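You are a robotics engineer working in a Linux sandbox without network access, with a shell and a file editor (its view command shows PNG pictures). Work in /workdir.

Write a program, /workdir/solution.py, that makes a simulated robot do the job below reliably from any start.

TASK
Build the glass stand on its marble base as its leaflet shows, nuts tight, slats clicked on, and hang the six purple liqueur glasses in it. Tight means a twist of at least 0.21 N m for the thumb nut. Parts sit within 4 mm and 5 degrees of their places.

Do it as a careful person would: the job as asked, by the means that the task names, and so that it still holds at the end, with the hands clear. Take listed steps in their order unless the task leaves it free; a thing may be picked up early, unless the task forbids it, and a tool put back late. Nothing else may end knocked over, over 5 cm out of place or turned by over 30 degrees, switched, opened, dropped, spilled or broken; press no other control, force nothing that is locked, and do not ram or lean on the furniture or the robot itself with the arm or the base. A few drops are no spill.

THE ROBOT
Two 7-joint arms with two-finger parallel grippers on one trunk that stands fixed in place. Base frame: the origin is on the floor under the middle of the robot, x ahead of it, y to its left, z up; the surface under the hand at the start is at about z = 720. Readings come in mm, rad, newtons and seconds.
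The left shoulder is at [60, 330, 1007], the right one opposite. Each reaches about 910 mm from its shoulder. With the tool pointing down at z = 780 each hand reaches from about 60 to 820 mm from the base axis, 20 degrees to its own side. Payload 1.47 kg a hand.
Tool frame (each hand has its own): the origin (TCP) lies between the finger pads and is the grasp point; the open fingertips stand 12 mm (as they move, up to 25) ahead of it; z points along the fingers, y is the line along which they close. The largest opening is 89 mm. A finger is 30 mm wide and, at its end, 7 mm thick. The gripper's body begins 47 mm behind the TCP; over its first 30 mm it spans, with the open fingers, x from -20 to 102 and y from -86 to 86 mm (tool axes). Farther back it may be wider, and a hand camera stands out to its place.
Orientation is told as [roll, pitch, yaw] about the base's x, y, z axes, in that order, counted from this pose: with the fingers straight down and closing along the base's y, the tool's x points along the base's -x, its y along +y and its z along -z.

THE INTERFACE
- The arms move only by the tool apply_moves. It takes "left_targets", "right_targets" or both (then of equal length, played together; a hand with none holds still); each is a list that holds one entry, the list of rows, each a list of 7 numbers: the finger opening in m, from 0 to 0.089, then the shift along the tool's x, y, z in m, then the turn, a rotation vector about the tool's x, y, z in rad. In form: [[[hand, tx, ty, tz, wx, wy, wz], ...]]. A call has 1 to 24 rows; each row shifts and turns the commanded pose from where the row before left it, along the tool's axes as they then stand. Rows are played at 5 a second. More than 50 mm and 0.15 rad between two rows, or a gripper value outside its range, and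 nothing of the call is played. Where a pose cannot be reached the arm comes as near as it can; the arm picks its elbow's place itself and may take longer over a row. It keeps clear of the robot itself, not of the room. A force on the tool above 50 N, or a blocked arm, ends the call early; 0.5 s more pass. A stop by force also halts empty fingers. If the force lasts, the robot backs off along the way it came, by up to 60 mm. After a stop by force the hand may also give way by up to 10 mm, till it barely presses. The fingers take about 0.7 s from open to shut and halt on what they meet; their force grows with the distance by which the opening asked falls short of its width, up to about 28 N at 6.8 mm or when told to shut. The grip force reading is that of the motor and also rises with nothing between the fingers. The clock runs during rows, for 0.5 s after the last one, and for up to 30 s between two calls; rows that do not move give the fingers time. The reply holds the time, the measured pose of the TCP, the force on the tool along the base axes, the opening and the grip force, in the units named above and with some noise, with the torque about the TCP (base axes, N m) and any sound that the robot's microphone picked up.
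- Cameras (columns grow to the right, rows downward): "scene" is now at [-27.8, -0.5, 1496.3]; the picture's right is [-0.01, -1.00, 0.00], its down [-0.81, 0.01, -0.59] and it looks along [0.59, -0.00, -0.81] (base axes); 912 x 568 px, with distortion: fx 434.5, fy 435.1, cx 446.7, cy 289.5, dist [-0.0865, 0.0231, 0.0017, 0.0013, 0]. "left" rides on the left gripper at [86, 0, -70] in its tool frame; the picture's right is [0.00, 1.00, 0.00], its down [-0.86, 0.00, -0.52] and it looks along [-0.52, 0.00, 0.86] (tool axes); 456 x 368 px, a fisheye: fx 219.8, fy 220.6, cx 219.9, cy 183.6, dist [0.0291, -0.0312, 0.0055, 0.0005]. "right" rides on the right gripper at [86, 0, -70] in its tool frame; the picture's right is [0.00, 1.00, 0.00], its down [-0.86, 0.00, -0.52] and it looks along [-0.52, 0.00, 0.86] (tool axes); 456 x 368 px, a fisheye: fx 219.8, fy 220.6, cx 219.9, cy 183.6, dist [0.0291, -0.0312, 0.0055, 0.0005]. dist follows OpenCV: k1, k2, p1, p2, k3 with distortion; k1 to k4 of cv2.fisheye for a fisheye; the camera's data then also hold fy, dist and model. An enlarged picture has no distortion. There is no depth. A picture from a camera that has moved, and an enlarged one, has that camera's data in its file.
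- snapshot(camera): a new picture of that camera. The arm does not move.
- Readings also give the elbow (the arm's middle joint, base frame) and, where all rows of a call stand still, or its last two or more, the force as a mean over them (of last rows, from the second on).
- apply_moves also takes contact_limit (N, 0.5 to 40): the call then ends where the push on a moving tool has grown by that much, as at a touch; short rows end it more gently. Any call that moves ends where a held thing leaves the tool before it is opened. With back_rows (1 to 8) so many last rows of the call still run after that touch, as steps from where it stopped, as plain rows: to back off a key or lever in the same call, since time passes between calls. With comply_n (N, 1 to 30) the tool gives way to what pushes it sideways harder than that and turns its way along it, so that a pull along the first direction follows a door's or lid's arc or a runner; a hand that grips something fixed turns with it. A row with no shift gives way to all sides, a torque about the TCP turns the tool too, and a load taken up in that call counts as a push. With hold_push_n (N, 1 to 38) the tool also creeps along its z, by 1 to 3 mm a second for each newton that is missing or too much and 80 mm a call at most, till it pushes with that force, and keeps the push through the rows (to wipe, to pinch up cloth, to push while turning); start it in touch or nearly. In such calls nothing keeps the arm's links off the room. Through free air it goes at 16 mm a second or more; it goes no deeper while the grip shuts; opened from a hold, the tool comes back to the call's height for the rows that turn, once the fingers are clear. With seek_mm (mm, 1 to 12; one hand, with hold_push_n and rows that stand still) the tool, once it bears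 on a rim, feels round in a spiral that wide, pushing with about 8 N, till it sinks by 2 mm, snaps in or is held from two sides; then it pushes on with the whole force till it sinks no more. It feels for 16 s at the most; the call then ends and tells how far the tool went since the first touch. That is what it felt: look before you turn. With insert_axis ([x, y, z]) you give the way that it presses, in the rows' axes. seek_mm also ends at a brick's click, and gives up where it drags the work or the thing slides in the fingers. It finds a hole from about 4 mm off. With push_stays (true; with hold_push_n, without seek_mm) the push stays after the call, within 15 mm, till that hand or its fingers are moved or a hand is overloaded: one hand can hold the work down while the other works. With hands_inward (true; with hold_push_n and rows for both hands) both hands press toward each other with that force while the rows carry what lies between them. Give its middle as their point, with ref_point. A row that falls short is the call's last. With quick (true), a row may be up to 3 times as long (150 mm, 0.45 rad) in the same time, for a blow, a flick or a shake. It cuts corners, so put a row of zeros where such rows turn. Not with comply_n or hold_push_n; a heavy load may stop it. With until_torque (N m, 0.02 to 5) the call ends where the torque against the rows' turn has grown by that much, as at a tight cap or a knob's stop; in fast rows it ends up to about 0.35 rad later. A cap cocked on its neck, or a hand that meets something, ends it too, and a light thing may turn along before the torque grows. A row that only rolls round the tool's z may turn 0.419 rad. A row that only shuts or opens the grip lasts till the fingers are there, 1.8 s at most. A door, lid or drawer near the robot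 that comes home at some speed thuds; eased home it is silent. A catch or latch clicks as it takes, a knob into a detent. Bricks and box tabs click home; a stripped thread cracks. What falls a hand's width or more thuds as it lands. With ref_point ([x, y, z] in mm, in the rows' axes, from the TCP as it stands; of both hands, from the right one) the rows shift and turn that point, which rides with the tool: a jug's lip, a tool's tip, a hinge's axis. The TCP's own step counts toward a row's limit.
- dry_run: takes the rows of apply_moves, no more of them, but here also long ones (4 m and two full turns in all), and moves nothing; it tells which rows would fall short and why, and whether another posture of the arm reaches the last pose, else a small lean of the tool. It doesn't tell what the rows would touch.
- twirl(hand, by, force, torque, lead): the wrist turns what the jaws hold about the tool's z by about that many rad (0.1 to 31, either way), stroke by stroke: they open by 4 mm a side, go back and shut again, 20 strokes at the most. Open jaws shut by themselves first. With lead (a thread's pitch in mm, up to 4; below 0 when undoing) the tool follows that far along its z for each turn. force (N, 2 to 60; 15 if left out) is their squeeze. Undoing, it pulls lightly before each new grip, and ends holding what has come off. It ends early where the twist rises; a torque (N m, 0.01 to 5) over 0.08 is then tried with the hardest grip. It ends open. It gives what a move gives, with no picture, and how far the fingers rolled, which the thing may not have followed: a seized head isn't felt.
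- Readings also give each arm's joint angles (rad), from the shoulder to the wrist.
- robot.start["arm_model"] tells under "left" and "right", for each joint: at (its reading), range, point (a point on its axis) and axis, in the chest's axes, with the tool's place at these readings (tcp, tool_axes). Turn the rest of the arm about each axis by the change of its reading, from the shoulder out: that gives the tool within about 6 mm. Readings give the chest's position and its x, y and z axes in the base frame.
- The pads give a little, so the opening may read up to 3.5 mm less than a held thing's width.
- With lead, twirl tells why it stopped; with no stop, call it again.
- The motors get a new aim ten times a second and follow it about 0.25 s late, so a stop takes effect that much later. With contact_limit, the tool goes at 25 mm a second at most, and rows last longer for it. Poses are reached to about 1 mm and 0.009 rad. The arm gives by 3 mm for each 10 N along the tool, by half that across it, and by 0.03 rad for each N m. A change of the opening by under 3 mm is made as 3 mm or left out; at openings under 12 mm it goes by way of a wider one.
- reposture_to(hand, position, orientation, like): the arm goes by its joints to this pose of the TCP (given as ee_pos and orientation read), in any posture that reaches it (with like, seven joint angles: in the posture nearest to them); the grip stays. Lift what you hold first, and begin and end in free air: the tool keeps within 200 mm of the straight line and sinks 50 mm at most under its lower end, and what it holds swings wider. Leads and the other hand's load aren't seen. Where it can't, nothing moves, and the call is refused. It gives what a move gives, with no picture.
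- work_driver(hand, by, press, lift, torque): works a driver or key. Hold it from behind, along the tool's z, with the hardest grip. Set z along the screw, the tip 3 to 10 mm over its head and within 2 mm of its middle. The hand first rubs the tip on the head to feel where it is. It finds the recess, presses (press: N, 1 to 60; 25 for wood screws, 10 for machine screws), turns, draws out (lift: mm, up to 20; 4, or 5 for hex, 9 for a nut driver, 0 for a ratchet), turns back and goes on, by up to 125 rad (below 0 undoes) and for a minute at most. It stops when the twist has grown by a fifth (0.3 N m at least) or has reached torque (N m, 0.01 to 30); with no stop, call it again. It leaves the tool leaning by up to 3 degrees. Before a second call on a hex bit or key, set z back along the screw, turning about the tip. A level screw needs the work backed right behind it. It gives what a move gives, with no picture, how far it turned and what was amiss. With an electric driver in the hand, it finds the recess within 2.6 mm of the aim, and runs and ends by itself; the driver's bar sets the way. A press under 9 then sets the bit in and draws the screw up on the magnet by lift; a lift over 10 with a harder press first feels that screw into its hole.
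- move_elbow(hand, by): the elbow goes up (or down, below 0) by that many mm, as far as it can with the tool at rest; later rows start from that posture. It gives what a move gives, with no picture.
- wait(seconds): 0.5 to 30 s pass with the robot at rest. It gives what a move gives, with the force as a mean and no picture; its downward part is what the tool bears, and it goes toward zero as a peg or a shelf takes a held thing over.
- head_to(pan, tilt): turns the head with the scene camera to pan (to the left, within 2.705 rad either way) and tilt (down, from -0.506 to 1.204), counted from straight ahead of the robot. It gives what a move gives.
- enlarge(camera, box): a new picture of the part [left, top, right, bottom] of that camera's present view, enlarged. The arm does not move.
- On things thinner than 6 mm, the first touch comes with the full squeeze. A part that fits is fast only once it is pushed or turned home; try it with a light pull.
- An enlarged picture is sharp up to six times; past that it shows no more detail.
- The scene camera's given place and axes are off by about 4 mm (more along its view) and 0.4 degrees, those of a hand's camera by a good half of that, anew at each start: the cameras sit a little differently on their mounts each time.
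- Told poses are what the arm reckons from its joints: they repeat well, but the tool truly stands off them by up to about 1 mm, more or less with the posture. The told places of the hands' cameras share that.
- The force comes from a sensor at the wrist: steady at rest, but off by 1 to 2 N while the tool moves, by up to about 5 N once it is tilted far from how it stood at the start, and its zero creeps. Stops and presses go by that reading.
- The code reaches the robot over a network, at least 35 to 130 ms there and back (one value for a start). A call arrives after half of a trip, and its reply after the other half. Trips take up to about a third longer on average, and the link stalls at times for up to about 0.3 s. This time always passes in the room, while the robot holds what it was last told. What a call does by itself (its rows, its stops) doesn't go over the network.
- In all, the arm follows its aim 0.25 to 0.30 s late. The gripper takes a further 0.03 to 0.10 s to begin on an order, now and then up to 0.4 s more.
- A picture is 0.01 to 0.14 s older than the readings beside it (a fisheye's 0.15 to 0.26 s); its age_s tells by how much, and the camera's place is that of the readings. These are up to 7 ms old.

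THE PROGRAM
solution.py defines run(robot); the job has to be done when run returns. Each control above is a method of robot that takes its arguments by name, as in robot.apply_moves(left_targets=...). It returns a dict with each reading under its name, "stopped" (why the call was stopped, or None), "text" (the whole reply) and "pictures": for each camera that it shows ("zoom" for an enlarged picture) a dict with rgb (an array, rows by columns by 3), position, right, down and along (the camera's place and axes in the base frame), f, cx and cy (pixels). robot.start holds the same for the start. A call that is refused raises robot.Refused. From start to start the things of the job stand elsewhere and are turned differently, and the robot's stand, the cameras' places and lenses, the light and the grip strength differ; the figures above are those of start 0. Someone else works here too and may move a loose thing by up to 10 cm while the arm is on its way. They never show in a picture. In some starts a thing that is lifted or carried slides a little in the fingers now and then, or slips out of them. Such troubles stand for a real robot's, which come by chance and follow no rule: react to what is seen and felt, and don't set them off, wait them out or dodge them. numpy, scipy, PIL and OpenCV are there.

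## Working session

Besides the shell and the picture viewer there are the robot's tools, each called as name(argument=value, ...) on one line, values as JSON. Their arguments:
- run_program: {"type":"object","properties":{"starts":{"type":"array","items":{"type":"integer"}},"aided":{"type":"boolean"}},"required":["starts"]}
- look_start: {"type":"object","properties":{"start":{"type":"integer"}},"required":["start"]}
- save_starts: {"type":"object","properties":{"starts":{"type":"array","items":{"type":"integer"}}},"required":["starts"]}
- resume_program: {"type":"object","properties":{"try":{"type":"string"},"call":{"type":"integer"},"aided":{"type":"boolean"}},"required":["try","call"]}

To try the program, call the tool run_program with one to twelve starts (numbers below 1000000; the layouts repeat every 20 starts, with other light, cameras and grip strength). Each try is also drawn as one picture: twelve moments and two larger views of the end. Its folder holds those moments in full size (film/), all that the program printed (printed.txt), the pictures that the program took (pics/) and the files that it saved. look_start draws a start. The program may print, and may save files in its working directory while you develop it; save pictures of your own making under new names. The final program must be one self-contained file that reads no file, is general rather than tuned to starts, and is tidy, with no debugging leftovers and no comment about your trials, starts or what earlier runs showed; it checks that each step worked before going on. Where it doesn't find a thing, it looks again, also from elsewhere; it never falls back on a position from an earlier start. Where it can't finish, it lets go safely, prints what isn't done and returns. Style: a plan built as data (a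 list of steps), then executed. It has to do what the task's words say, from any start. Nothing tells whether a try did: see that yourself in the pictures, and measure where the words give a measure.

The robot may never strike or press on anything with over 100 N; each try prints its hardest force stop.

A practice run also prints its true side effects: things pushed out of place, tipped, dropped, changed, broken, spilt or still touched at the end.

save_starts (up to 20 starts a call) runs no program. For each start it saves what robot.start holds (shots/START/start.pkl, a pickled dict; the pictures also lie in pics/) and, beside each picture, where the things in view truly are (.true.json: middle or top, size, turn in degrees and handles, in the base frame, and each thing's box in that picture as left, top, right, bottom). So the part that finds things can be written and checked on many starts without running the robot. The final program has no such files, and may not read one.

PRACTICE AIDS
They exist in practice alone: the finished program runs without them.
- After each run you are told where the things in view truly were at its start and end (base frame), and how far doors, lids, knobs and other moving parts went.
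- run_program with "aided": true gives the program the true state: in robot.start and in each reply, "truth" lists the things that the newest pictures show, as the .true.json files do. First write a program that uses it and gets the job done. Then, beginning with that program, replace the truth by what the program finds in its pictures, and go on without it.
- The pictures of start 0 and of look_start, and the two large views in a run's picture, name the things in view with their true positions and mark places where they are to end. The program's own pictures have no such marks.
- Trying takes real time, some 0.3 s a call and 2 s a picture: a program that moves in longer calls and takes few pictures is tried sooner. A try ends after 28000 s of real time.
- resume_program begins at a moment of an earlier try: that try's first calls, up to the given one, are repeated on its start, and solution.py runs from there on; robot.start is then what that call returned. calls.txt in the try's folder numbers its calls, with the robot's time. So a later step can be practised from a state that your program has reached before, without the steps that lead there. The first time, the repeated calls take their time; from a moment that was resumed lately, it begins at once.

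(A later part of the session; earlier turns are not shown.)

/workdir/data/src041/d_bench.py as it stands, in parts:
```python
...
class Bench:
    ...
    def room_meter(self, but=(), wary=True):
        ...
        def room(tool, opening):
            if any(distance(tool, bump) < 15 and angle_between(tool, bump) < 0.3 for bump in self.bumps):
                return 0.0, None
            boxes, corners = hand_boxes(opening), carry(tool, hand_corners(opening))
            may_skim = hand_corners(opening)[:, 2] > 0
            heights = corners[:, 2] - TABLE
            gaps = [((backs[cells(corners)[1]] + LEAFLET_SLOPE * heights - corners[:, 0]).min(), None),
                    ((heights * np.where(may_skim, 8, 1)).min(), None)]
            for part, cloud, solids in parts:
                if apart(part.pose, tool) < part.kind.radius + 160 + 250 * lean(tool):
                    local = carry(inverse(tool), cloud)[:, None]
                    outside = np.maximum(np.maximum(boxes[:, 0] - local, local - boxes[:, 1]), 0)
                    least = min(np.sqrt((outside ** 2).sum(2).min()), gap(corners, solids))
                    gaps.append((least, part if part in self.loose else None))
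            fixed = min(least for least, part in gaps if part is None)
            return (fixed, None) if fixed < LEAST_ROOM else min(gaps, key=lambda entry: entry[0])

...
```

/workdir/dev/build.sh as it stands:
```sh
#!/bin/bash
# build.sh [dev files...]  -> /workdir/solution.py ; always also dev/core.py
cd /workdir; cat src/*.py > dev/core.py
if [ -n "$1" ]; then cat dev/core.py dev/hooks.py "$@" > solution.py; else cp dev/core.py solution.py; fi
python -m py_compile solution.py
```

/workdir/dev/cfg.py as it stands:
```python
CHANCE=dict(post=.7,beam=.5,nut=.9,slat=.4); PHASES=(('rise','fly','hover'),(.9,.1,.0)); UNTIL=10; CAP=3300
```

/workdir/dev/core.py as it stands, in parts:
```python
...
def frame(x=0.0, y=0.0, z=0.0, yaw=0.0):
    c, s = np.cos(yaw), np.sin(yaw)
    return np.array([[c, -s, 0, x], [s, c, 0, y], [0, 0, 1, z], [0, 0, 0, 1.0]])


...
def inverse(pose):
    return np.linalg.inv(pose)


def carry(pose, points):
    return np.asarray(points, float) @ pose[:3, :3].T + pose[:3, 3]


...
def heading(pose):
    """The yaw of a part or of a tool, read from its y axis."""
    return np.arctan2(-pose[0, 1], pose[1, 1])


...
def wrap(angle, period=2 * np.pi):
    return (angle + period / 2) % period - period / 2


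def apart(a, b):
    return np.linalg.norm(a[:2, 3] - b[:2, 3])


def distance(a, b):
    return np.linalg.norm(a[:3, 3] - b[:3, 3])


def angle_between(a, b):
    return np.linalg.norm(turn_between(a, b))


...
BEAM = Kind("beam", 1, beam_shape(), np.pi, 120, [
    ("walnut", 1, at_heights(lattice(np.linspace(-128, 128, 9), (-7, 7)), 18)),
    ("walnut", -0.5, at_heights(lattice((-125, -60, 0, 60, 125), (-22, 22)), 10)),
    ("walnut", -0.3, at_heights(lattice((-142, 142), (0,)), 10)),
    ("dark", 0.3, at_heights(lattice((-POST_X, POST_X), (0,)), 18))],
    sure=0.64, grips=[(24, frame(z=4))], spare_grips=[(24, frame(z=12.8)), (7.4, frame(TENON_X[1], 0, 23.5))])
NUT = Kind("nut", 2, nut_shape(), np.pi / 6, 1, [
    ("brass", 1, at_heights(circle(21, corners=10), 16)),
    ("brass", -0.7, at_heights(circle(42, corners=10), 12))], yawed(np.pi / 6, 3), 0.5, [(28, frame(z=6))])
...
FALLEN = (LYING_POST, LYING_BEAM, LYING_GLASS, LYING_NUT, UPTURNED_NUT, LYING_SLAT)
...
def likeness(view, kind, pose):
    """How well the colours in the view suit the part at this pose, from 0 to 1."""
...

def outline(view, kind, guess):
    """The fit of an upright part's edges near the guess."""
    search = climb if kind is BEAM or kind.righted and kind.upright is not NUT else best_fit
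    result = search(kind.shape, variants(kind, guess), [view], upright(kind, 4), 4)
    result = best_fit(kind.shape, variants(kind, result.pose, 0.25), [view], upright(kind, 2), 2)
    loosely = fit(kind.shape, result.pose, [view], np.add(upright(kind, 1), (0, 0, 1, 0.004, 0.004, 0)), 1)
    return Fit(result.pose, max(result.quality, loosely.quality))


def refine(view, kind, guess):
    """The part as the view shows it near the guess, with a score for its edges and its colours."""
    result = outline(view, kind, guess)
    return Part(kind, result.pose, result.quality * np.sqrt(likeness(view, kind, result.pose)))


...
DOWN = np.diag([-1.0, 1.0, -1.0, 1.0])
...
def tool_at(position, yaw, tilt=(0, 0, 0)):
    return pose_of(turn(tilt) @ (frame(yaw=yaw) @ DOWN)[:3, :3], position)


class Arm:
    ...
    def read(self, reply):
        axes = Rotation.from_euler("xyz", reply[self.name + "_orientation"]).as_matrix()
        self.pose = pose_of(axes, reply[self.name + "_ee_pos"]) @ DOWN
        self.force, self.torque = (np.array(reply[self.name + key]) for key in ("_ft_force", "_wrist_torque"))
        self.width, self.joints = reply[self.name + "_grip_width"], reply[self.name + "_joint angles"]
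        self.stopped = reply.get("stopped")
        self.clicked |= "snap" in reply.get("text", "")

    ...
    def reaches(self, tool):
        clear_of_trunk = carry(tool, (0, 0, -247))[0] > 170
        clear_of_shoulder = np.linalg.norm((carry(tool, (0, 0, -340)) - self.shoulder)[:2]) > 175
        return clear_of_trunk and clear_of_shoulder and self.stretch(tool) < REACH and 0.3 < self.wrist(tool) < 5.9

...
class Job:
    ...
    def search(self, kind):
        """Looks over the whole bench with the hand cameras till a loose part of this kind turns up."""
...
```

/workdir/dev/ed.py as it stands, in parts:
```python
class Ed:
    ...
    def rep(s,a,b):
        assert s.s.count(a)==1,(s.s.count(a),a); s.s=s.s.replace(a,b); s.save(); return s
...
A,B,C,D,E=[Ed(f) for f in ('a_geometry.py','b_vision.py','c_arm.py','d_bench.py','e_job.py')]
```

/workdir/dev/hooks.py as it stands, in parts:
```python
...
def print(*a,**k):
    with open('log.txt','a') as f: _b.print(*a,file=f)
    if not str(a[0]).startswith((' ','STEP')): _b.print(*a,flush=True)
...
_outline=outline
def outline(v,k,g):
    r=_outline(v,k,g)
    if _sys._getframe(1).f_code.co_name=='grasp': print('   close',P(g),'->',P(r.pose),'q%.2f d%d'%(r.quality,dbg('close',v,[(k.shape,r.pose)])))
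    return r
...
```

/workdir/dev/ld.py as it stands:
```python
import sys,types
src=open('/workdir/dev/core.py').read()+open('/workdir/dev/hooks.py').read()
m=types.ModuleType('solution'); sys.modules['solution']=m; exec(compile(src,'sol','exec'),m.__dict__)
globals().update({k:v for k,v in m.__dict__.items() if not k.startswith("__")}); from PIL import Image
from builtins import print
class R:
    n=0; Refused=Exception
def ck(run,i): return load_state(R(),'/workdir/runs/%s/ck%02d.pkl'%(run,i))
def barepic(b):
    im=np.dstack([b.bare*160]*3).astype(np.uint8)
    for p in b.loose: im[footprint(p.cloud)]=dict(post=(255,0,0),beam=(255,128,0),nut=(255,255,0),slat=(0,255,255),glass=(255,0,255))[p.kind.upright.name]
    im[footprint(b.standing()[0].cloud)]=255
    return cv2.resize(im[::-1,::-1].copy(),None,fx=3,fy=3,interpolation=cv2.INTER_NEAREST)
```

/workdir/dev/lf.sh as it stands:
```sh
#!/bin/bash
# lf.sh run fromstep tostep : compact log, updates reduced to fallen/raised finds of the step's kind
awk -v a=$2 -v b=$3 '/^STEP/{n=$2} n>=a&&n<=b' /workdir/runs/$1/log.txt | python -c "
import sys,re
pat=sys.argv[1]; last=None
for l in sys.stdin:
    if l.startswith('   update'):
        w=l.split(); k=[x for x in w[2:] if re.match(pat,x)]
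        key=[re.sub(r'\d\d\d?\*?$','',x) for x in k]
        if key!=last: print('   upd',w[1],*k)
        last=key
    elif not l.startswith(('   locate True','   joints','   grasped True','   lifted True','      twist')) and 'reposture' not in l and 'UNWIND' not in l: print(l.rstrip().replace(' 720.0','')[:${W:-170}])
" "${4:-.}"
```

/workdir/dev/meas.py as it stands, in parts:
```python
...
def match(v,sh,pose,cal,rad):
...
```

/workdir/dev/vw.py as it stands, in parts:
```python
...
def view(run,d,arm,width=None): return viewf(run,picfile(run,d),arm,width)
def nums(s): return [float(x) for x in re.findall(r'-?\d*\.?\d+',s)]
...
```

View /tmp/m.png

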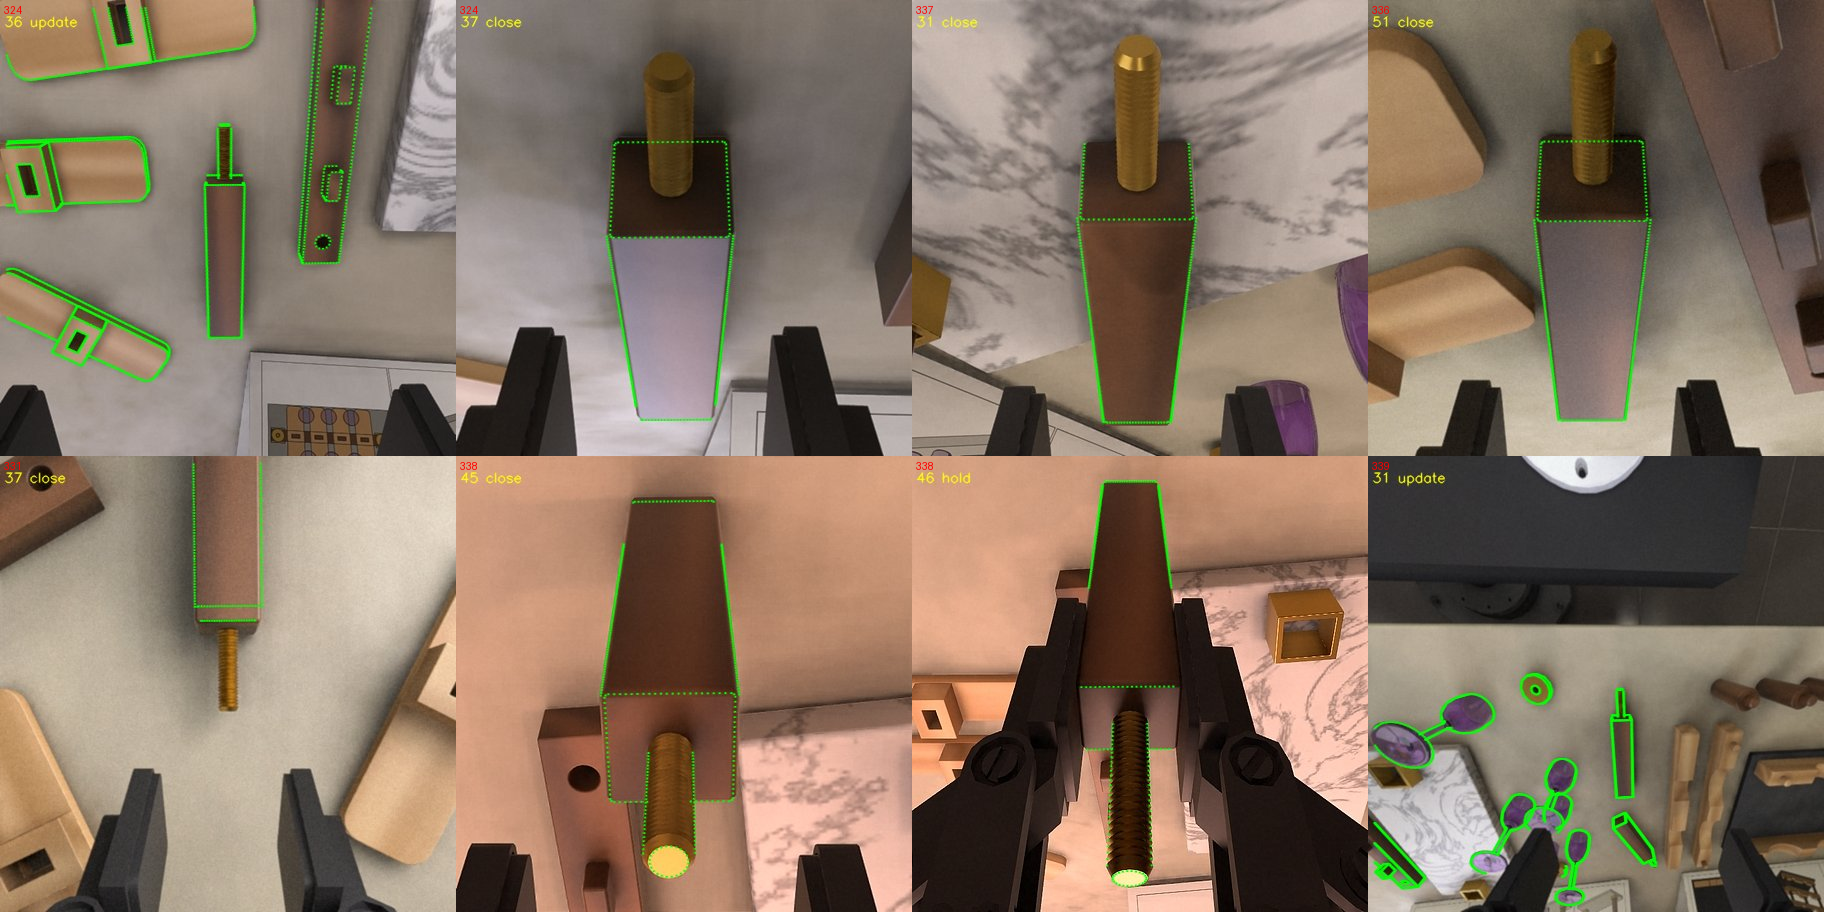

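```bash
cd /workdir/dev; cat > t50.py <<'EOF'
from vw import *
import core
for f in sorted(glob.glob('/workdir/runs/04[02]_*/log.txt')):
    run=f.split('/')[-2]
    for l in open(f):
        m=re.match(r'   grasp (\w+) ([a-z ]+) \(',l)
        if m: arm,kn=m.groups(); play=int(re.search(r'play (\d+)',l)[1])
        m=re.match(r'   close \((.*?)\) -> \((.*?)\) q([\d.]+) d(\d+)',l)
        if m and kn.startswith('lying') and 'nut' not in kn:
            kind=[k for k in FALLEN if k.name==kn][0]
            def pose(s):
                a=nums(s)
                if len(a)==3: return frame(a[0],a[1],720,a[2])
                p=tool_at(a[:3],a[5],(a[3],a[4],0))@DOWN
                for _ in range(3): p=p@frame(yaw=wrap(a[5]-heading(p)))
                return p
            g,r=pose(m[1]),pose(m[2])
            if apart(g,r)<3: continue
            v,t=view(run,int(m[4]),arm,33)
            c=core.climb; core.climb=core.best_fit; o=core.outline(v,kind,g); core.climb=c
            print(run,m[4],kn,'was %.0f q%s  local %.1f q%.2f like %.2f / %.2f'%(apart(g,r),m[3],apart(g,o.pose),o.quality,likeness(v,kind,o.pose),likeness(v,kind,r)))
EOF
python t50.py; grep -l 'meet the other arm' ../runs/*/log.txt | tr '\n' ' '; python - <<'EOF'
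from vw import *
ds=[]
for f in sorted(glob.glob('/workdir/runs/0[34]*/log.txt')):
    for l in open(f):
        m=re.match(r'   grasp (\w+) ([a-z ]+) \(.*tool \((.*?)\)',l)
        if m:
            a=nums(m[3]); s=1 if m[1]=='left' else -1
            if len(a)<6: continue
            w=carry(tool_at(a[:3],a[5],(a[3],a[4],0)),(0,0,-247))[:2]*[1,-s]
            seg=np.linspace((60,330),(330,480),20)
            ds.append((round(np.linalg.norm(seg-w,axis=1).min()),f[14:26],m[1],m[2],w.round()))
for d in sorted(ds,key=lambda d:d[0])[:16]: print(d)
EOF
W=150 ./lf.sh 042_start334 8 9 'n|un|ln' | grep -v -E 'hold|#' | sed -n '4,40p'
```

```text
040_start241 42 lying beam was 15 q0.90  local 1.3 q0.90 like 0.90 / 0.64
040_start241 48 lying beam was 14 q0.89  local 1.1 q0.89 like 0.88 / 0.62
040_start241 65 lying beam was 7 q0.43  local 1.0 q0.66 like 0.51 / 0.56
040_start241 85 lying beam was 16 q0.36  local 1.0 q0.64 like 0.53 / 0.19
042_start324 37 lying post was 33 q0.77  local 0.3 q0.71 like 0.38 / 0.00
042_start324 41 lying post was 34 q0.77  local 0.6 q0.69 like 0.38 / 0.00
042_start324 61 lying post was 34 q0.78  local 0.7 q0.72 like 0.38 / 0.00
042_start324 65 lying post was 34 q0.78  local 0.8 q0.72 like 0.38 / 0.00
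042_start331 37 lying post was 102 q0.87  local 2.1 q0.37 like 0.27 / 1.00
042_start336 51 lying post was 32 q0.78  local 0.8 q0.74 like 0.64 / 0.25
042_start336 55 lying post was 33 q0.79  local 0.6 q0.75 like 0.69 / 0.27
042_start336 75 lying post was 33 q0.76  local 0.5 q0.73 like 0.70 / 0.25
042_start336 79 lying post was 33 q0.79  local 0.8 q0.73 like 0.63 / 0.28
042_start337 31 lying post was 30 q0.83  local 0.3 q0.78 like 0.97 / 0.56
042_start337 35 lying post was 30 q0.82  local 0.5 q0.75 like 0.97 / 0.56
042_start337 55 lying post was 31 q0.81  local 0.5 q0.77 like 0.97 / 0.56
042_start337 59 lying post was 31 q0.80  local 0.4 q0.77 like 0.97 / 0.56
042_start337 79 lying post was 4 q0.70  local 0.1 q0.67 like 0.97 / 0.97
../runs/042_start339/log.txt (43, '042_start339', 'right', 'lying post', array([186., 351.]))
(43, '042_start339', 'right', 'lying post', array([186., 351.]))
(44, '042_start339', 'right', 'lying post', array([186., 350.]))
(44, '042_start339', 'right', 'lying post', array([186., 350.]))
(108, '033_start169', 'left', 'slat', array([195., 281.]))
(118, '034_start176', 'right', 'lying post', array([176., 259.]))
(140, '033_start163', 'left', 'slat', array([284., 295.]))
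(198, '040_start233', 'left', 'lying nut', array([287., 229.]))
(303, '042_start332', 'right', 'nut', array([397., 170.]))
(306, '042_start332', 'right', 'nut', array([400., 169.]))
(311, '040_start241', 'right', 'lying beam', array([441., 185.]))
(337, '041_start300', 'right', 'nut', array([419., 144.]))
(338, '039_start220', 'right', 'nut', array([420., 143.]))
(349, '032_start146', 'left', 'upturned nut', array([172.,  -1.]))
(362, '034_start183', 'right', 'nut', array([284.,  40.]))
(366, '034_start182', 'left', 'nut', array([171., -19.]))
   upd d95 ln(740,-143)69 n(616,156)93*
   SET ASIDE glass (545.5 109.6|0)
   upd d96 ln(740,-143)69 n(614,157)67*
   grasp left glass (545.5 110.8|0) tool (545.5 110.8 843.2|0 0 0.262) room 32.3 play 9 wrist 0.69
   close (545.5 110.8|0) -> (545.9 110.8|0) q0.82 d97
   put down  (419.3 250.1 889.4|-.001 -.005 0.527)
   upd d101 ln(740,-143)69 n(615,157)90*
   grasp left nut (615.2 157.0|0.171) tool (615.2 157.0 750.6|0 0 2.265) room 4.0 play 9 wrist 2.57
   close (615.2 157.0|0.171) -> (616.4 155.7|0.168) q1.00 d103
DROP nut rise at [616. 155. 903.] stand [111. 172. 183.]
Trying to set the near nut on its stud: the nut slipped out of the fingers.
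   upd d107 ln(740,-143)69 n(669,166)95*
   upd d108 ln(740,-143)69 n(670,165)95*
   LODGED None (-1.0 .0 -2.7|0.045 .003 .034) q0.21 d[110]
   upd d112 ln(740,-143)69 n(670,166)91*
   SET ASIDE nut (669.8 165.8|-.032)
   upd d113 ln(740,-143)69 n(672,165)87*
   upd d114 ln(740,-143)69 n(671,165)91*
   SET ASIDE glass (545.7 200.5|0)
   upd d115 ln(740,-143)69 n(669,166)81*
   grasp left glass (546.7 200.9|0) tool (546.7 200.9 843.2|0 0 0.524) room 26.3 play 9 wrist 0.78
   close (546.7 200.9|0) -> (546.7 201.1|0) q0.75 d116
   put down  (350.2 230.1 888.1|0 .004 0.524)
   upd d120 ln(740,-143)69 n(670,166)91*
   SET ASIDE nut (670.1 166.0|-.034)
   upd d122 ln(740,-143)69 n(672,166)89*
   upd d123 ln(740,-143)69 n(671,165)91*
   grasp left nut (671.2 165.2|-.048) tool (659.5 172.7 754.8|-0.324 -0.505 2.570) room 11.5 play 9 wrist 2.83
   close (671.2 165.2|-.048) -> (671.2 165.5|-.046) q1.00 d124
   upd d126 ln(740,-143)69
   put down  (579.4 169.3 791.1|0.621 .002 -1.565)
   upd d128 ln(740,-143)69 n(579,208)89*
   upd d129 ln(740,-143)69 n(579,209)86*
   grasp left nut (578.8 209.0|0.002) tool (578.8 209.0 750.6|0 0 1.049) room 17.8 play 9 wrist 1.28
   close (578.8 209.0|0.002) -> (579.2 208.3|0.003) q1.00 d130
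   aim  (499.2 -14.3|-.028) -> (499.7 -14.1 720.1|0 0 -.028) q0.94 d[135]
   seated  (380.9 -10.7 907.9|0.005 -.003 -.031) home (380.7 -10.9 900.6|0.004 -.001 -.032)
```

```bash
cd /workdir; cat > /tmp/e.py <<'EOF'
from ed import *
B.rep('''def outline(view, kind, guess):
    """The fit of an upright part's edges near the guess."""
    search = climb if kind is BEAM or kind.righted and kind.upright is not NUT else best_fit
''','''def outline(view, kind, guess, rough=False):
    """The fit of a resting part's edges near the guess. A rough guess may have a fallen part end for end."""
    search = climb if kind is BEAM or rough and kind.righted and kind.upright is not NUT else best_fit
''')
B.rep("result = outline(view, kind, guess)\n","result = outline(view, kind, guess, rough=True)\n")
C.rep('''        clear_of_trunk = carry(tool, (0, 0, -247))[0] > 170
''','''        x, y, _ = carry(tool, (0, 0, -247))
        clear_of_body = x > 170 and self.side * y > -250
''')
C.rep("return clear_of_trunk and","return clear_of_body and")
D.rep('''            if any(distance(tool, bump) < 15 and angle_between(tool, bump) < 0.3 for bump in self.bumps):
''','''            if any(apart(inverse(tool) @ bump, DOWN) < 15 and angle_between(tool, bump) < 0.3 for bump in self.bumps):
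''')
EOF
cd dev; PYTHONPATH=. python /tmp/e.py; cd ..; python - <<'EOF'
p='/workdir/src/d_bench.py'; s=open(p).read()
a='''            if any(apart(inverse(tool) @ bump, DOWN) < 15 and angle_between(tool, bump) < 0.3 for bump in self.bumps):
                return 0.0, None
'''
b='''            for bump in self.bumps:
                if apart(inverse(tool) @ bump, frame()) < 15 and angle_between(tool, bump) < 0.3:
                    return 0.0, None
'''
assert a in s; open(p,'w').write(s.replace(a,b))
EOF
awk 'length>120' src/*.py
echo "CHANCE=dict(post=.7,beam=.5,nut=.9,slat=.4); PHASES=(('rise','fly','hover'),(.9,.1,.0)); UNTIL=5; CAP=2700" > dev/cfg.py; dev/build.sh dev/drop3.py dev/cfg.py
```

```text
(no output)
```

run_program(starts=[336,337,324,339,343,345,346,347,348,349,350,353])

```text
start 336: the program crashed; ended at 21 s after 20 calls; force stops 0; side effects: none; picture: runs/043_start336/film.png
truly, at the start (base frame, mm): 
truly, at the end (base frame, mm): 
Traceback (most recent call last):
  File "solution.py", line 2010, in run
    try: _run2(robot)
         ~~~~~^^^^^^^
  File "solution.py", line 1976, in run
    for step in PLAN[:UNTIL]: job.perform(step)
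                              ~~~~~~~~~~~^^^^^^
  File "solution.py", line 1933, in g
    try: r=f(self,*a,**k)
           ~^^^^^^^^^^^^^
  File "solution.py", line 1211, in perform
    return step.action(self, step)
           ~~~~~~~~~~~^^^^^^^^^^^^
  File "solution.py", line 1510, in prepare
    self.survey()
    ~~~~~~~~~~~^^
  File "solution.py", line 1312, in survey
    bench.update(view, bench.stand[:3, 3], 440)
    ~~~~~~~~~~~~^^^^^^^^^^^^^^^^^^^^^^^^^^^^^^^
  File "solution.py", line 1933, in g
    try: r=f(self,*a,**k)
           ~^^^^^^^^^^^^^
  File "solution.py", line 1052, in update
    found = [part for kind in wanted for part in find(view, kind, middle, radius)]
                                                 ~~~~^^^^^^^^^^^^^^^^^^^^^^^^^^^^
  File "solution.py", line 715, in find
    found = [refine(view, kind, guess) for guess in spot(view, kind, middle, radius, floor)]
             ~~~~~~^^^^^^^^^^^^^^^^^^^
  File "solution.py", line 730, in refine
    result = outline(view, kind, guess, rough=True)
TypeError: outline() got an unexpected keyword argument 'rough'

start 337: the program crashed; ended at 20 s after 20 calls; force stops 0; side effects: none; picture: runs/043_start337/film.png
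truly, at the start (base frame, mm): 
truly, at the end (base frame, mm): 
Traceback (most recent call last):
  File "solution.py", line 2010, in run
    try: _run2(robot)
         ~~~~~^^^^^^^
  File "solution.py", line 1976, in run
    for step in PLAN[:UNTIL]: job.perform(step)
                              ~~~~~~~~~~~^^^^^^
  File "solution.py", line 1933, in g
    try: r=f(self,*a,**k)
           ~^^^^^^^^^^^^^
  File "solution.py", line 1211, in perform
    return step.action(self, step)
           ~~~~~~~~~~~^^^^^^^^^^^^
  File "solution.py", line 1510, in prepare
    self.survey()
    ~~~~~~~~~~~^^
  File "solution.py", line 1312, in survey
    bench.update(view, bench.stand[:3, 3], 440)
    ~~~~~~~~~~~~^^^^^^^^^^^^^^^^^^^^^^^^^^^^^^^
  File "solution.py", line 1933, in g
    try: r=f(self,*a,**k)
           ~^^^^^^^^^^^^^
  File "solution.py", line 1052, in update
    found = [part for kind in wanted for part in find(view, kind, middle, radius)]
                                                 ~~~~^^^^^^^^^^^^^^^^^^^^^^^^^^^^
  File "solution.py", line 715, in find
    found = [refine(view, kind, guess) for guess in spot(view, kind, middle, radius, floor)]
             ~~~~~~^^^^^^^^^^^^^^^^^^^
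  File "solution.py", line 730, in refine
    result = outline(view, kind, guess, rough=True)
TypeError: outline() got an unexpected keyword argument 'rough'

start 324: the program crashed; ended at 19 s after 20 calls; force stops 0; side effects: none; picture: runs/043_start324/film.png
truly, at the start (base frame, mm): 
truly, at the end (base frame, mm): 
Traceback (most recent call last):
  File "solution.py", line 2010, in run
    try: _run2(robot)
         ~~~~~^^^^^^^
  File "solution.py", line 1976, in run
    for step in PLAN[:UNTIL]: job.perform(step)
                              ~~~~~~~~~~~^^^^^^
  File "solution.py", line 1933, in g
    try: r=f(self,*a,**k)
           ~^^^^^^^^^^^^^
  File "solution.py", line 1211, in perform
    return step.action(self, step)
           ~~~~~~~~~~~^^^^^^^^^^^^
  File "solution.py", line 1510, in prepare
    self.survey()
    ~~~~~~~~~~~^^
  File "solution.py", line 1312, in survey
    bench.update(view, bench.stand[:3, 3], 440)
    ~~~~~~~~~~~~^^^^^^^^^^^^^^^^^^^^^^^^^^^^^^^
  File "solution.py", line 1933, in g
    try: r=f(self,*a,**k)
           ~^^^^^^^^^^^^^
  File "solution.py", line 1052, in update
    found = [part for kind in wanted for part in find(view, kind, middle, radius)]
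                                                 ~~~~^^^^^^^^^^^^^^^^^^^^^^^^^^^^
  File "solution.py", line 715, in find
    found = [refine(view, kind, guess) for guess in spot(view, kind, middle, radius, floor)]
             ~~~~~~^^^^^^^^^^^^^^^^^^^
  File "solution.py", line 730, in refine
    result = outline(view, kind, guess, rough=True)
TypeError: outline() got an unexpected keyword argument 'rough'

start 339: the program crashed; ended at 18 s after 20 calls; force stops 0; side effects: none; picture: runs/043_start339/film.png
truly, at the start (base frame, mm): 
truly, at the end (base frame, mm): 
Traceback (most recent call last):
  File "solution.py", line 2010, in run
    try: _run2(robot)
         ~~~~~^^^^^^^
  File "solution.py", line 1976, in run
    for step in PLAN[:UNTIL]: job.perform(step)
                              ~~~~~~~~~~~^^^^^^
  File "solution.py", line 1933, in g
    try: r=f(self,*a,**k)
           ~^^^^^^^^^^^^^
  File "solution.py", line 1211, in perform
    return step.action(self, step)
           ~~~~~~~~~~~^^^^^^^^^^^^
  File "solution.py", line 1510, in prepare
    self.survey()
    ~~~~~~~~~~~^^
  File "solution.py", line 1312, in survey
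    bench.update(view, bench.stand[:3, 3], 440)
    ~~~~~~~~~~~~^^^^^^^^^^^^^^^^^^^^^^^^^^^^^^^
  File "solution.py", line 1933, in g
    try: r=f(self,*a,**k)
           ~^^^^^^^^^^^^^
  File "solution.py", line 1052, in update
    found = [part for kind in wanted for part in find(view, kind, middle, radius)]
                                                 ~~~~^^^^^^^^^^^^^^^^^^^^^^^^^^^^
  File "solution.py", line 715, in find
    found = [refine(view, kind, guess) for guess in spot(view, kind, middle, radius, floor)]
             ~~~~~~^^^^^^^^^^^^^^^^^^^
  File "solution.py", line 730, in refine
    result = outline(view, kind, guess, rough=True)
TypeError: outline() got an unexpected keyword argument 'rough'

start 343: the program crashed; ended at 21 s after 20 calls; force stops 0; side effects: none; picture: runs/043_start343/film.png
truly, at the start (base frame, mm): 
truly, at the end (base frame, mm): 
Traceback (most recent call last):
  File "solution.py", line 2010, in run
    try: _run2(robot)
         ~~~~~^^^^^^^
  File "solution.py", line 1976, in run
    for step in PLAN[:UNTIL]: job.perform(step)
                              ~~~~~~~~~~~^^^^^^
  File "solution.py", line 1933, in g
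    try: r=f(self,*a,**k)
           ~^^^^^^^^^^^^^
  File "solution.py", line 1211, in perform
    return step.action(self, step)
           ~~~~~~~~~~~^^^^^^^^^^^^
  File "solution.py", line 1510, in prepare
    self.survey()
    ~~~~~~~~~~~^^
  File "solution.py", line 1312, in survey
    bench.update(view, bench.stand[:3, 3], 440)
    ~~~~~~~~~~~~^^^^^^^^^^^^^^^^^^^^^^^^^^^^^^^
  File "solution.py", line 1933, in g
    try: r=f(self,*a,**k)
           ~^^^^^^^^^^^^^
  File "solution.py", line 1052, in update
    found = [part for kind in wanted for part in find(view, kind, middle, radius)]
                                                 ~~~~^^^^^^^^^^^^^^^^^^^^^^^^^^^^
  File "solution.py", line 715, in find
    found = [refine(view, kind, guess) for guess in spot(view, kind, middle, radius, floor)]
             ~~~~~~^^^^^^^^^^^^^^^^^^^
  File "solution.py", line 730, in refine
    result = outline(view, kind, guess, rough=True)
TypeError: outline() got an unexpected keyword argument 'rough'

start 345: the program crashed; ended at 23 s after 23 calls; force stops 0; side effects: none; picture: runs/043_start345/film.png
truly, at the start (base frame, mm): 
truly, at the end (base frame, mm): 
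Traceback (most recent call last):
  File "solution.py", line 2010, in run
    try: _run2(robot)
         ~~~~~^^^^^^^
  File "solution.py", line 1976, in run
    for step in PLAN[:UNTIL]: job.perform(step)
                              ~~~~~~~~~~~^^^^^^
  File "solution.py", line 1933, in g
    try: r=f(self,*a,**k)
           ~^^^^^^^^^^^^^
  File "solution.py", line 1211, in perform
    return step.action(self, step)
           ~~~~~~~~~~~^^^^^^^^^^^^
  File "solution.py", line 1510, in prepare
    self.survey()
    ~~~~~~~~~~~^^
  File "solution.py", line 1312, in survey
    bench.update(view, bench.stand[:3, 3], 440)
    ~~~~~~~~~~~~^^^^^^^^^^^^^^^^^^^^^^^^^^^^^^^
  File "solution.py", line 1933, in g
    try: r=f(self,*a,**k)
           ~^^^^^^^^^^^^^
  File "solution.py", line 1052, in update
    found = [part for kind in wanted for part in find(view, kind, middle, radius)]
                                                 ~~~~^^^^^^^^^^^^^^^^^^^^^^^^^^^^
  File "solution.py", line 715, in find
    found = [refine(view, kind, guess) for guess in spot(view, kind, middle, radius, floor)]
             ~~~~~~^^^^^^^^^^^^^^^^^^^
  File "solution.py", line 730, in refine
    result = outline(view, kind, guess, rough=True)
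TypeError: outline() got an unexpected keyword argument 'rough'

start 346: the program crashed; ended at 18 s after 20 calls; force stops 0; side effects: none; picture: runs/043_start346/film.png
truly, at the start (base frame, mm): 
truly, at the end (base frame, mm): 
Traceback (most recent call last):
  File "solution.py", line 2010, in run
    try: _run2(robot)
         ~~~~~^^^^^^^
  File "solution.py", line 1976, in run
    for step in PLAN[:UNTIL]: job.perform(step)
                              ~~~~~~~~~~~^^^^^^
  File "solution.py", line 1933, in g
    try: r=f(self,*a,**k)
           ~^^^^^^^^^^^^^
  File "solution.py", line 1211, in perform
    return step.action(self, step)
           ~~~~~~~~~~~^^^^^^^^^^^^
  File "solution.py", line 1510, in prepare
    self.survey()
    ~~~~~~~~~~~^^
  File "solution.py", line 1312, in survey
    bench.update(view, bench.stand[:3, 3], 440)
    ~~~~~~~~~~~~^^^^^^^^^^^^^^^^^^^^^^^^^^^^^^^
  File "solution.py", line 1933, in g
    try: r=f(self,*a,**k)
           ~^^^^^^^^^^^^^
  File "solution.py", line 1052, in update
    found = [part for kind in wanted for part in find(view, kind, middle, radius)]
                                                 ~~~~^^^^^^^^^^^^^^^^^^^^^^^^^^^^
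  File "solution.py", line 715, in find
    found = [refine(view, kind, guess) for guess in spot(view, kind, middle, radius, floor)]
             ~~~~~~^^^^^^^^^^^^^^^^^^^
  File "solution.py", line 730, in refine
    result = outline(view, kind, guess, rough=True)
TypeError: outline() got an unexpected keyword argument 'rough'

start 347: the program crashed; ended at 20 s after 20 calls; force stops 0; side effects: none; picture: runs/043_start347/film.png
truly, at the start (base frame, mm): 
truly, at the end (base frame, mm): 
Traceback (most recent call last):
  File "solution.py", line 2010, in run
    try: _run2(robot)
         ~~~~~^^^^^^^
  File "solution.py", line 1976, in run
    for step in PLAN[:UNTIL]: job.perform(step)
                              ~~~~~~~~~~~^^^^^^
  File "solution.py", line 1933, in g
    try: r=f(self,*a,**k)
           ~^^^^^^^^^^^^^
  File "solution.py", line 1211, in perform
    return step.action(self, step)
           ~~~~~~~~~~~^^^^^^^^^^^^
  File "solution.py", line 1510, in prepare
    self.survey()
    ~~~~~~~~~~~^^
  File "solution.py", line 1312, in survey
    bench.update(view, bench.stand[:3, 3], 440)
    ~~~~~~~~~~~~^^^^^^^^^^^^^^^^^^^^^^^^^^^^^^^
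  File "solution.py", line 1933, in g
    try: r=f(self,*a,**k)
           ~^^^^^^^^^^^^^
  File "solution.py", line 1052, in update
    found = [part for kind in wanted for part in find(view, kind, middle, radius)]
                                                 ~~~~^^^^^^^^^^^^^^^^^^^^^^^^^^^^
  File "solution.py", line 715, in find
    found = [refine(view, kind, guess) for guess in spot(view, kind, middle, radius, floor)]
             ~~~~~~^^^^^^^^^^^^^^^^^^^
  File "solution.py", line 730, in refine
    result = outline(view, kind, guess, rough=True)
TypeError: outline() got an unexpected keyword argument 'rough'

start 348: the program crashed; ended at 18 s after 20 calls; force stops 0; side effects: none; picture: runs/043_start348/film.png
truly, at the start (base frame, mm): 
truly, at the end (base frame, mm): 
Traceback (most recent call last):
  File "solution.py", line 2010, in run
    try: _run2(robot)
         ~~~~~^^^^^^^
  File "solution.py", line 1976, in run
    for step in PLAN[:UNTIL]: job.perform(step)
                              ~~~~~~~~~~~^^^^^^
  File "solution.py", line 1933, in g
    try: r=f(self,*a,**k)
           ~^^^^^^^^^^^^^
  File "solution.py", line 1211, in perform
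    return step.action(self, step)
           ~~~~~~~~~~~^^^^^^^^^^^^
  File "solution.py", line 1510, in prepare
    self.survey()
    ~~~~~~~~~~~^^
  File "solution.py", line 1312, in survey
    bench.update(view, bench.stand[:3, 3], 440)
    ~~~~~~~~~~~~^^^^^^^^^^^^^^^^^^^^^^^^^^^^^^^
  File "solution.py", line 1933, in g
    try: r=f(self,*a,**k)
           ~^^^^^^^^^^^^^
  File "solution.py", line 1052, in update
    found = [part for kind in wanted for part in find(view, kind, middle, radius)]
                                                 ~~~~^^^^^^^^^^^^^^^^^^^^^^^^^^^^
  File "solution.py", line 715, in find
    found = [refine(view, kind, guess) for guess in spot(view, kind, middle, radius, floor)]
             ~~~~~~^^^^^^^^^^^^^^^^^^^
  File "solution.py", line 730, in refine
    result = outline(view, kind, guess, rough=True)
TypeError: outline() got an unexpected keyword argument 'rough'

start 349: the program crashed; ended at 18 s after 20 calls; force stops 0; side effects: none; picture: runs/043_start349/film.png
truly, at the start (base frame, mm): 
truly, at the end (base frame, mm): 
Traceback (most recent call last):
  File "solution.py", line 2010, in run
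    try: _run2(robot)
         ~~~~~^^^^^^^
  File "solution.py", line 1976, in run
    for step in PLAN[:UNTIL]: job.perform(step)
                              ~~~~~~~~~~~^^^^^^
  File "solution.py", line 1933, in g
    try: r=f(self,*a,**k)
           ~^^^^^^^^^^^^^
  File "solution.py", line 1211, in perform
    return step.action(self, step)
           ~~~~~~~~~~~^^^^^^^^^^^^
  File "solution.py", line 1510, in prepare
    self.survey()
    ~~~~~~~~~~~^^
  File "solution.py", line 1312, in survey
    bench.update(view, bench.stand[:3, 3], 440)
    ~~~~~~~~~~~~^^^^^^^^^^^^^^^^^^^^^^^^^^^^^^^
  File "solution.py", line 1933, in g
    try: r=f(self,*a,**k)
           ~^^^^^^^^^^^^^
  File "solution.py", line 1052, in update
    found = [part for kind in wanted for part in find(view, kind, middle, radius)]
                                                 ~~~~^^^^^^^^^^^^^^^^^^^^^^^^^^^^
  File "solution.py", line 715, in find
    found = [refine(view, kind, guess) for guess in spot(view, kind, middle, radius, floor)]
             ~~~~~~^^^^^^^^^^^^^^^^^^^
  File "solution.py", line 730, in refine
    result = outline(view, kind, guess, rough=True)
TypeError: outline() got an unexpected keyword argument 'rough'

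start 350: the program crashed; ended at 20 s after 20 calls; force stops 0; side effects: none; picture: runs/043_start350/film.png
truly, at the start (base frame, mm): 
truly, at the end (base frame, mm): 
Traceback (most recent call last):
  File "solution.py", line 2010, in run
    try: _run2(robot)
         ~~~~~^^^^^^^
  File "solution.py", line 1976, in run
    for step in PLAN[:UNTIL]: job.perform(step)
                              ~~~~~~~~~~~^^^^^^
  File "solution.py", line 1933, in g
    try: r=f(self,*a,**k)
           ~^^^^^^^^^^^^^
  File "solution.py", line 1211, in perform
    return step.action(self, step)
           ~~~~~~~~~~~^^^^^^^^^^^^
  File "solution.py", line 1510, in prepare
    self.survey()
    ~~~~~~~~~~~^^
  File "solution.py", line 1312, in survey
    bench.update(view, bench.stand[:3, 3], 440)
    ~~~~~~~~~~~~^^^^^^^^^^^^^^^^^^^^^^^^^^^^^^^
  File "solution.py", line 1933, in g
    try: r=f(self,*a,**k)
           ~^^^^^^^^^^^^^
  File "solution.py", line 1052, in update
    found = [part for kind in wanted for part in find(view, kind, middle, radius)]
                                                 ~~~~^^^^^^^^^^^^^^^^^^^^^^^^^^^^
  File "solution.py", line 715, in find
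    found = [refine(view, kind, guess) for guess in spot(view, kind, middle, radius, floor)]
             ~~~~~~^^^^^^^^^^^^^^^^^^^
  File "solution.py", line 730, in refine
    result = outline(view, kind, guess, rough=True)
TypeError: outline() got an unexpected keyword argument 'rough'

start 353: the program crashed; ended at 19 s after 20 calls; force stops 0; side effects: none; picture: runs/043_start353/film.png
truly, at the start (base frame, mm): 
truly, at the end (base frame, mm): 
Traceback (most recent call last):
  File "solution.py", line 2010, in run
    try: _run2(robot)
         ~~~~~^^^^^^^
  File "solution.py", line 1976, in run
    for step in PLAN[:UNTIL]: job.perform(step)
                              ~~~~~~~~~~~^^^^^^
  File "solution.py", line 1933, in g
    try: r=f(self,*a,**k)
           ~^^^^^^^^^^^^^
  File "solution.py", line 1211, in perform
    return step.action(self, step)
           ~~~~~~~~~~~^^^^^^^^^^^^
  File "solution.py", line 1510, in prepare
    self.survey()
    ~~~~~~~~~~~^^
  File "solution.py", line 1312, in survey
    bench.update(view, bench.stand[:3, 3], 440)
    ~~~~~~~~~~~~^^^^^^^^^^^^^^^^^^^^^^^^^^^^^^^
  File "solution.py", line 1933, in g
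    try: r=f(self,*a,**k)
           ~^^^^^^^^^^^^^
  File "solution.py", line 1052, in update
    found = [part for kind in wanted for part in find(view, kind, middle, radius)]
                                                 ~~~~^^^^^^^^^^^^^^^^^^^^^^^^^^^^
  File "solution.py", line 715, in find
    found = [refine(view, kind, guess) for guess in spot(view, kind, middle, radius, floor)]
             ~~~~~~^^^^^^^^^^^^^^^^^^^
  File "solution.py", line 730, in refine
    result = outline(view, kind, guess, rough=True)
TypeError: outline() got an unexpected keyword argument 'rough'
```

```bash
cd /workdir; sed -i 's/^def outline(v,k,g):/def outline(v,k,g,**o):/; s/r=_outline(v,k,g)$/r=_outline(v,k,g,**o)/' dev/hooks.py; grep -n '_outline\|def outline' dev/hooks.py; dev/build.sh dev/drop3.py dev/cfg.py
```

```text
98:_outline=outline
99:def outline(v,k,g,**o):
100:    r=_outline(v,k,g,**o)
```

run_program(starts=[336,337,324,339,343,345,346,347,348,349,350,353])

```text
start 336: the program ran to its end; ended at 766 s after 254 calls; force stops 0; side effects: rack post4 tipped; rack post4 was pushed out of place; picture: runs/044_start336/film.png
truly, at the start (base frame, mm): 
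truly, at the end (base frame, mm): 
DROP post rise at [490. 235. 866.] stand [ 69. 255. 146.]
Trying to stand the far post in its socket: the post slipped out of the fingers.
DROP post rise at [249. 270. 847.] stand [-173.  291.  127.]
Trying to stand the near post in its socket: the post slipped out of the fingers.
Trying to stand the near post in its socket: something is in the way.
CAPPED

start 337: the program ran to its end; ended at 777 s after 280 calls; force stops 0; side effects: none; picture: runs/044_start337/film.png
truly, at the start (base frame, mm): 
truly, at the end (base frame, mm): 
DROP post rise at [607. 150. 865.] stand [108. 105. 145.]
Trying to stand the far post in its socket: the post slipped out of the fingers.
END call 280 t 777 real 2594

start 324: the program ran to its end; ended at 737 s after 302 calls; force stops 0; side effects: none; picture: runs/044_start324/film.png
truly, at the start (base frame, mm): 
truly, at the end (base frame, mm): 
DROP post rise at [657. 381. 847.] stand [189. 243. 127.]
Trying to stand the far post in its socket: the post slipped out of the fingers.
DROP post rise at [629. -71. 866.] stand [ 173. -209.  145.]
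Trying to stand the near post in its socket: the post slipped out of the fingers.
END call 302 t 737 real 2360

start 339: the program ran to its end; ended at 530 s after 208 calls; force stops 0; side effects: none; picture: runs/044_start339/film.png
truly, at the start (base frame, mm): 
truly, at the end (base frame, mm): 
DROP post rise at [423. 324. 867.] stand [-38. 238. 147.]
Trying to stand the far post in its socket: the post slipped out of the fingers.
END call 208 t 530 real 2033

start 343: the program ran to its end; ended at 701 s after 256 calls; force stops 0; side effects: none; picture: runs/044_start343/film.png
truly, at the start (base frame, mm): 
truly, at the end (base frame, mm): 
DROP post rise at [554. 226. 905.] stand [ 89. 264. 185.]
Trying to stand the far post in its socket: the post slipped out of the fingers.
Trying to stand the near post in its socket: something is in the way.
Trying to stand the near post in its socket: something is in the way.
The arm finds no room here to change its posture.
The arm finds no room here to change its posture.
Trying to stand the near post in its socket: the arm did not get there.
Trying to stand the near post in its socket: the arm did not get there.
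Trying to stand the near post in its socket: the arm did not get there.
FAILED could not stand the near post in its socket

start 345: the program ran to its end; ended at 771 s after 248 calls; force stops 0; side effects: none; picture: runs/044_start345/film.png
truly, at the start (base frame, mm): 
truly, at the end (base frame, mm): 
DROP post rise at [534. 281. 904.] stand [-17. 296. 184.]
Trying to stand the far post in its socket: the post slipped out of the fingers.
Trying to stand the near post in its socket: something is in the way.
DROP post rise at [350.  82. 905.] stand [-182.   81.  185.]
Trying to stand the near post in its socket: the post slipped out of the fingers.
CAPPED

start 346: the program ran to its end; ended at 134 s after 88 calls; force stops 0; side effects: none; picture: runs/044_start346/film.png
truly, at the start (base frame, mm): 
truly, at the end (base frame, mm): 
END call 88 t 134 real 242

start 347: the program ran to its end; ended at 678 s after 213 calls; force stops 0; side effects: none; picture: runs/044_start347/film.png
truly, at the start (base frame, mm): 
truly, at the end (base frame, mm): 
DROP post rise at [484. 212. 905.] stand [  2. 273. 184.]
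Trying to stand the near post in its socket: the post slipped out of the fingers.
Trying to stand the near post in its socket: something is in the way.
Trying to stand the near post in its socket: something is in the way.
Trying to stand the near post in its socket: something is in the way.
CAPPED

start 348: the program ran to its end; ended at 501 s after 206 calls; force stops 0; side effects: none; picture: runs/044_start348/film.png
truly, at the start (base frame, mm): 
truly, at the end (base frame, mm): 
DROP post rise at [444. 341. 904.] stand [ -2. 271. 184.]
Trying to stand the near post in its socket: the post slipped out of the fingers.
END call 206 t 501 real 1632

start 349: the program ran to its end; ended at 782 s after 276 calls; force stops 0; side effects: stems post1 on the floor; picture: runs/044_start349/film.png
truly, at the start (base frame, mm): 
truly, at the end (base frame, mm): 
DROP post rise at [645. 219. 866.] stand [169. 205. 146.]
Trying to stand the far post in its socket: the post slipped out of the fingers.
DROP post rise at [300. 339. 867.] stand [-175.  326.  146.]
Trying to stand the near post in its socket: the post slipped out of the fingers.
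CAPPED

start 350: the program ran to its end; ended at 574 s after 196 calls; force stops 0; side effects: stems post1 is still touched; picture: runs/044_start350/film.png
truly, at the start (base frame, mm): 
truly, at the end (base frame, mm): 
DROP post fly at [583. 152. 905.] stand [ 68. 190. 185.]
Trying to stand the far post in its socket: the post slipped out of the fingers.
Trying to stand the near post in its socket: something is in the way.
CAPPED

start 353: the program ran to its end; ended at 776 s after 309 calls; force stops 0; side effects: none; picture: runs/044_start353/film.png
truly, at the start (base frame, mm): 
truly, at the end (base frame, mm): 
DROP post rise at [655. 361. 867.] stand [159. 246. 147.]
Trying to stand the far post in its socket: the post slipped out of the fingers.
DROP post rise at [350. 327. 867.] stand [-148.  230.  146.]
Trying to stand the near post in its socket: the post slipped out of the fingers.
CAPPED
```

```bash
cd /workdir; for s in 336 343 345 347 350; do echo == $s; grep -E '^   grasp |cont=5|Trying|out of reach|REFUSED|   close' runs/044_start$s/log.txt | grep -B3 -E 'in the way|did not get' | grep -v '^--' | sed 's/ 720.0//g' | cut -c1-215 | head -14; done
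```

```text
== 336
Trying to stand the near post in its socket: the post slipped out of the fingers.
   grasp left lying post (244.0 393.9 721.4|-.034 -.010 1.852) tool (239.8 408.5 767.0|0.062 .018 1.852) room 59.4 play 9 wrist 1.44
      #227  cont=5.0 [241.0, 407.3, 824.6] F [-0.7, 0.3, 1.5] w 33.3 | row 9 (left hand): TOUCH | 
Trying to stand the near post in its socket: something is in the way.
== 343
   grasp left lying post (408.1 238.5|0.522) tool (411.5 240.4 755.8|-0.249 0.433 0.522) room 12.7 play 9 wrist 0.77
   close (408.1 238.5|0.522) -> (409.0 238.8 721.4|-.017 .030 0.522) q0.93 d43
      #178  cont=5.0 [414.7, 242.3, 760.3] F [-0.4, -0.5, 0.7] w 33.1 | row 4 (left hand): TOUCH | 
Trying to stand the near post in its socket: something is in the way.
   grasp left lying post (470.2 232.2|0.554) tool (473.5 234.2 755.8|-0.263 0.425 0.554) room 9.2 play 9 wrist 0.78
   close (470.2 232.2|0.554) -> (470.5 232.7|0.553) q0.95 d52
      #220  cont=5.0 [380.2, 204.7, 809.0] F [-0.9, -1.0, -0.8] w 23.9 | row 12 (left hand): TOUCH | 
Trying to stand the near post in its socket: something is in the way.
      #248   [310.2, 338.9, 1015.1] F [-0.4, -0.3, -0.4] w 33.1 |  | left hand out of reach, approached as far as the arm can: row 2 (row 2: joint 6, 7 at its end (1 is at the shoulder); short by 19.0 mm and 0.087 r
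      #249   [310.3, 338.7, 1014.1] F [-0.6, -0.3, -0.4] w 33.1 |  | left hand out of reach, approached as far as the arm can: row 1 (row 1: joint 6, 7 at its end (1 is at the shoulder); short by 21.0 mm and 0.105 r
      #250   [310.3, 338.7, 1014.1] F [-0.3, -0.3, -0.3] w 33.1 |  | left hand out of reach, approached as far as the arm can: row 1 (row 1: joint 6, 7 at its end (1 is at the shoulder); short by 21.0 mm and 0.105 r
Trying to stand the near post in its socket: the arm did not get there.
      #251   [309.0, 338.6, 1014.1] F [-0.3, -0.2, -0.5] w 33.1 |  | left hand out of reach, approached as far as the arm can: row 1 (row 1: joint 6, 7 at its end (1 is at the shoulder); short by 21.0 mm and 0.105 r
      #252   [309.0, 338.6, 1013.2] F [-0.6, -0.3, -0.5] w 33.1 |  | left hand out of reach, approached as far as the arm can: row 1 (row 1: joint 6, 7 at its end (1 is at the shoulder); short by 21.0 mm and 0.105 r
== 345
   grasp left lying post (534.6 292.9 745.8|0.413 -.075 1.335) tool (532.9 282.0 780.0|-.073 .043 1.335) room 21.7 play 9 wrist 1.44
   close (534.6 292.9 745.8|0.413 -.075 1.335) -> (534.7 292.9 745.8|0.413 -.075 1.337) q0.79 d32
      #150  cont=5.0 [590.6, 203.6, 808.0] F [0.2, 0.2, -0.5] w 23.9 | row 12 (left hand): TOUCH | 
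Trying to stand the near post in its socket: something is in the way.
== 347
   grasp left lying post (439.4 252.2|-.018) tool (394.4 253.0 754.8|0 0 3.124) room 37.5 play 9 wrist 3.35
   close (439.4 252.2|-.018) -> (439.8 252.1|-.015) q0.85 d31
      #115  cont=5.0 [395.9, 252.3, 780.6] F [-2.0, -0.6, 6.3] w 33.1 | row 1 (left hand): TOUCH | 
Trying to stand the near post in its socket: something is in the way.
   grasp left lying post (441.5 252.1 727.5|-.010 -0.105 -.017) tool (453.1 252.2 773.4|-.009 -.055 3.125) room 33.7 play 9 wrist 3.32
   close (441.5 252.1 727.5|-.010 -0.105 -.017) -> (439.1 252.1|-.008 0 -.014) q0.93 d42
      #150  cont=5.0 [456.4, 251.9, 773.3] F [0.3, -0.4, 0.5] w 33.1 | row 2 (left hand): TOUCH | 
Trying to stand the near post in its socket: something is in the way.
   grasp left lying post (439.4 252.3|-.015) tool (429.4 252.5 754.8|0 0 3.126) room 37.5 play 9 wrist 3.33
   close (439.4 252.3|-.015) -> (439.4 252.1|-.015) q0.87 d53
      #184  cont=5.0 [430.2, 252.2, 760.2] F [0.7, -0.1, 1.0] w 33.1 | row 2 (left hand): TOUCH | 
Trying to stand the near post in its socket: something is in the way.
== 350
   grasp left lying post (411.3 258.4|2.092) tool (399.4 279.1 755.8|-0.434 -0.249 2.092) room 38.5 play 5 wrist 2.24
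   close (411.3 258.4|2.092) -> (410.8 258.9|2.094) q0.96 d41
      #187  cont=5.0 [399.4, 303.4, 855.3] F [-1.3, 0.3, -0.6] w 24.1 | row 11 (left hand): TOUCH | 
Trying to stand the near post in its socket: something is in the way.
```

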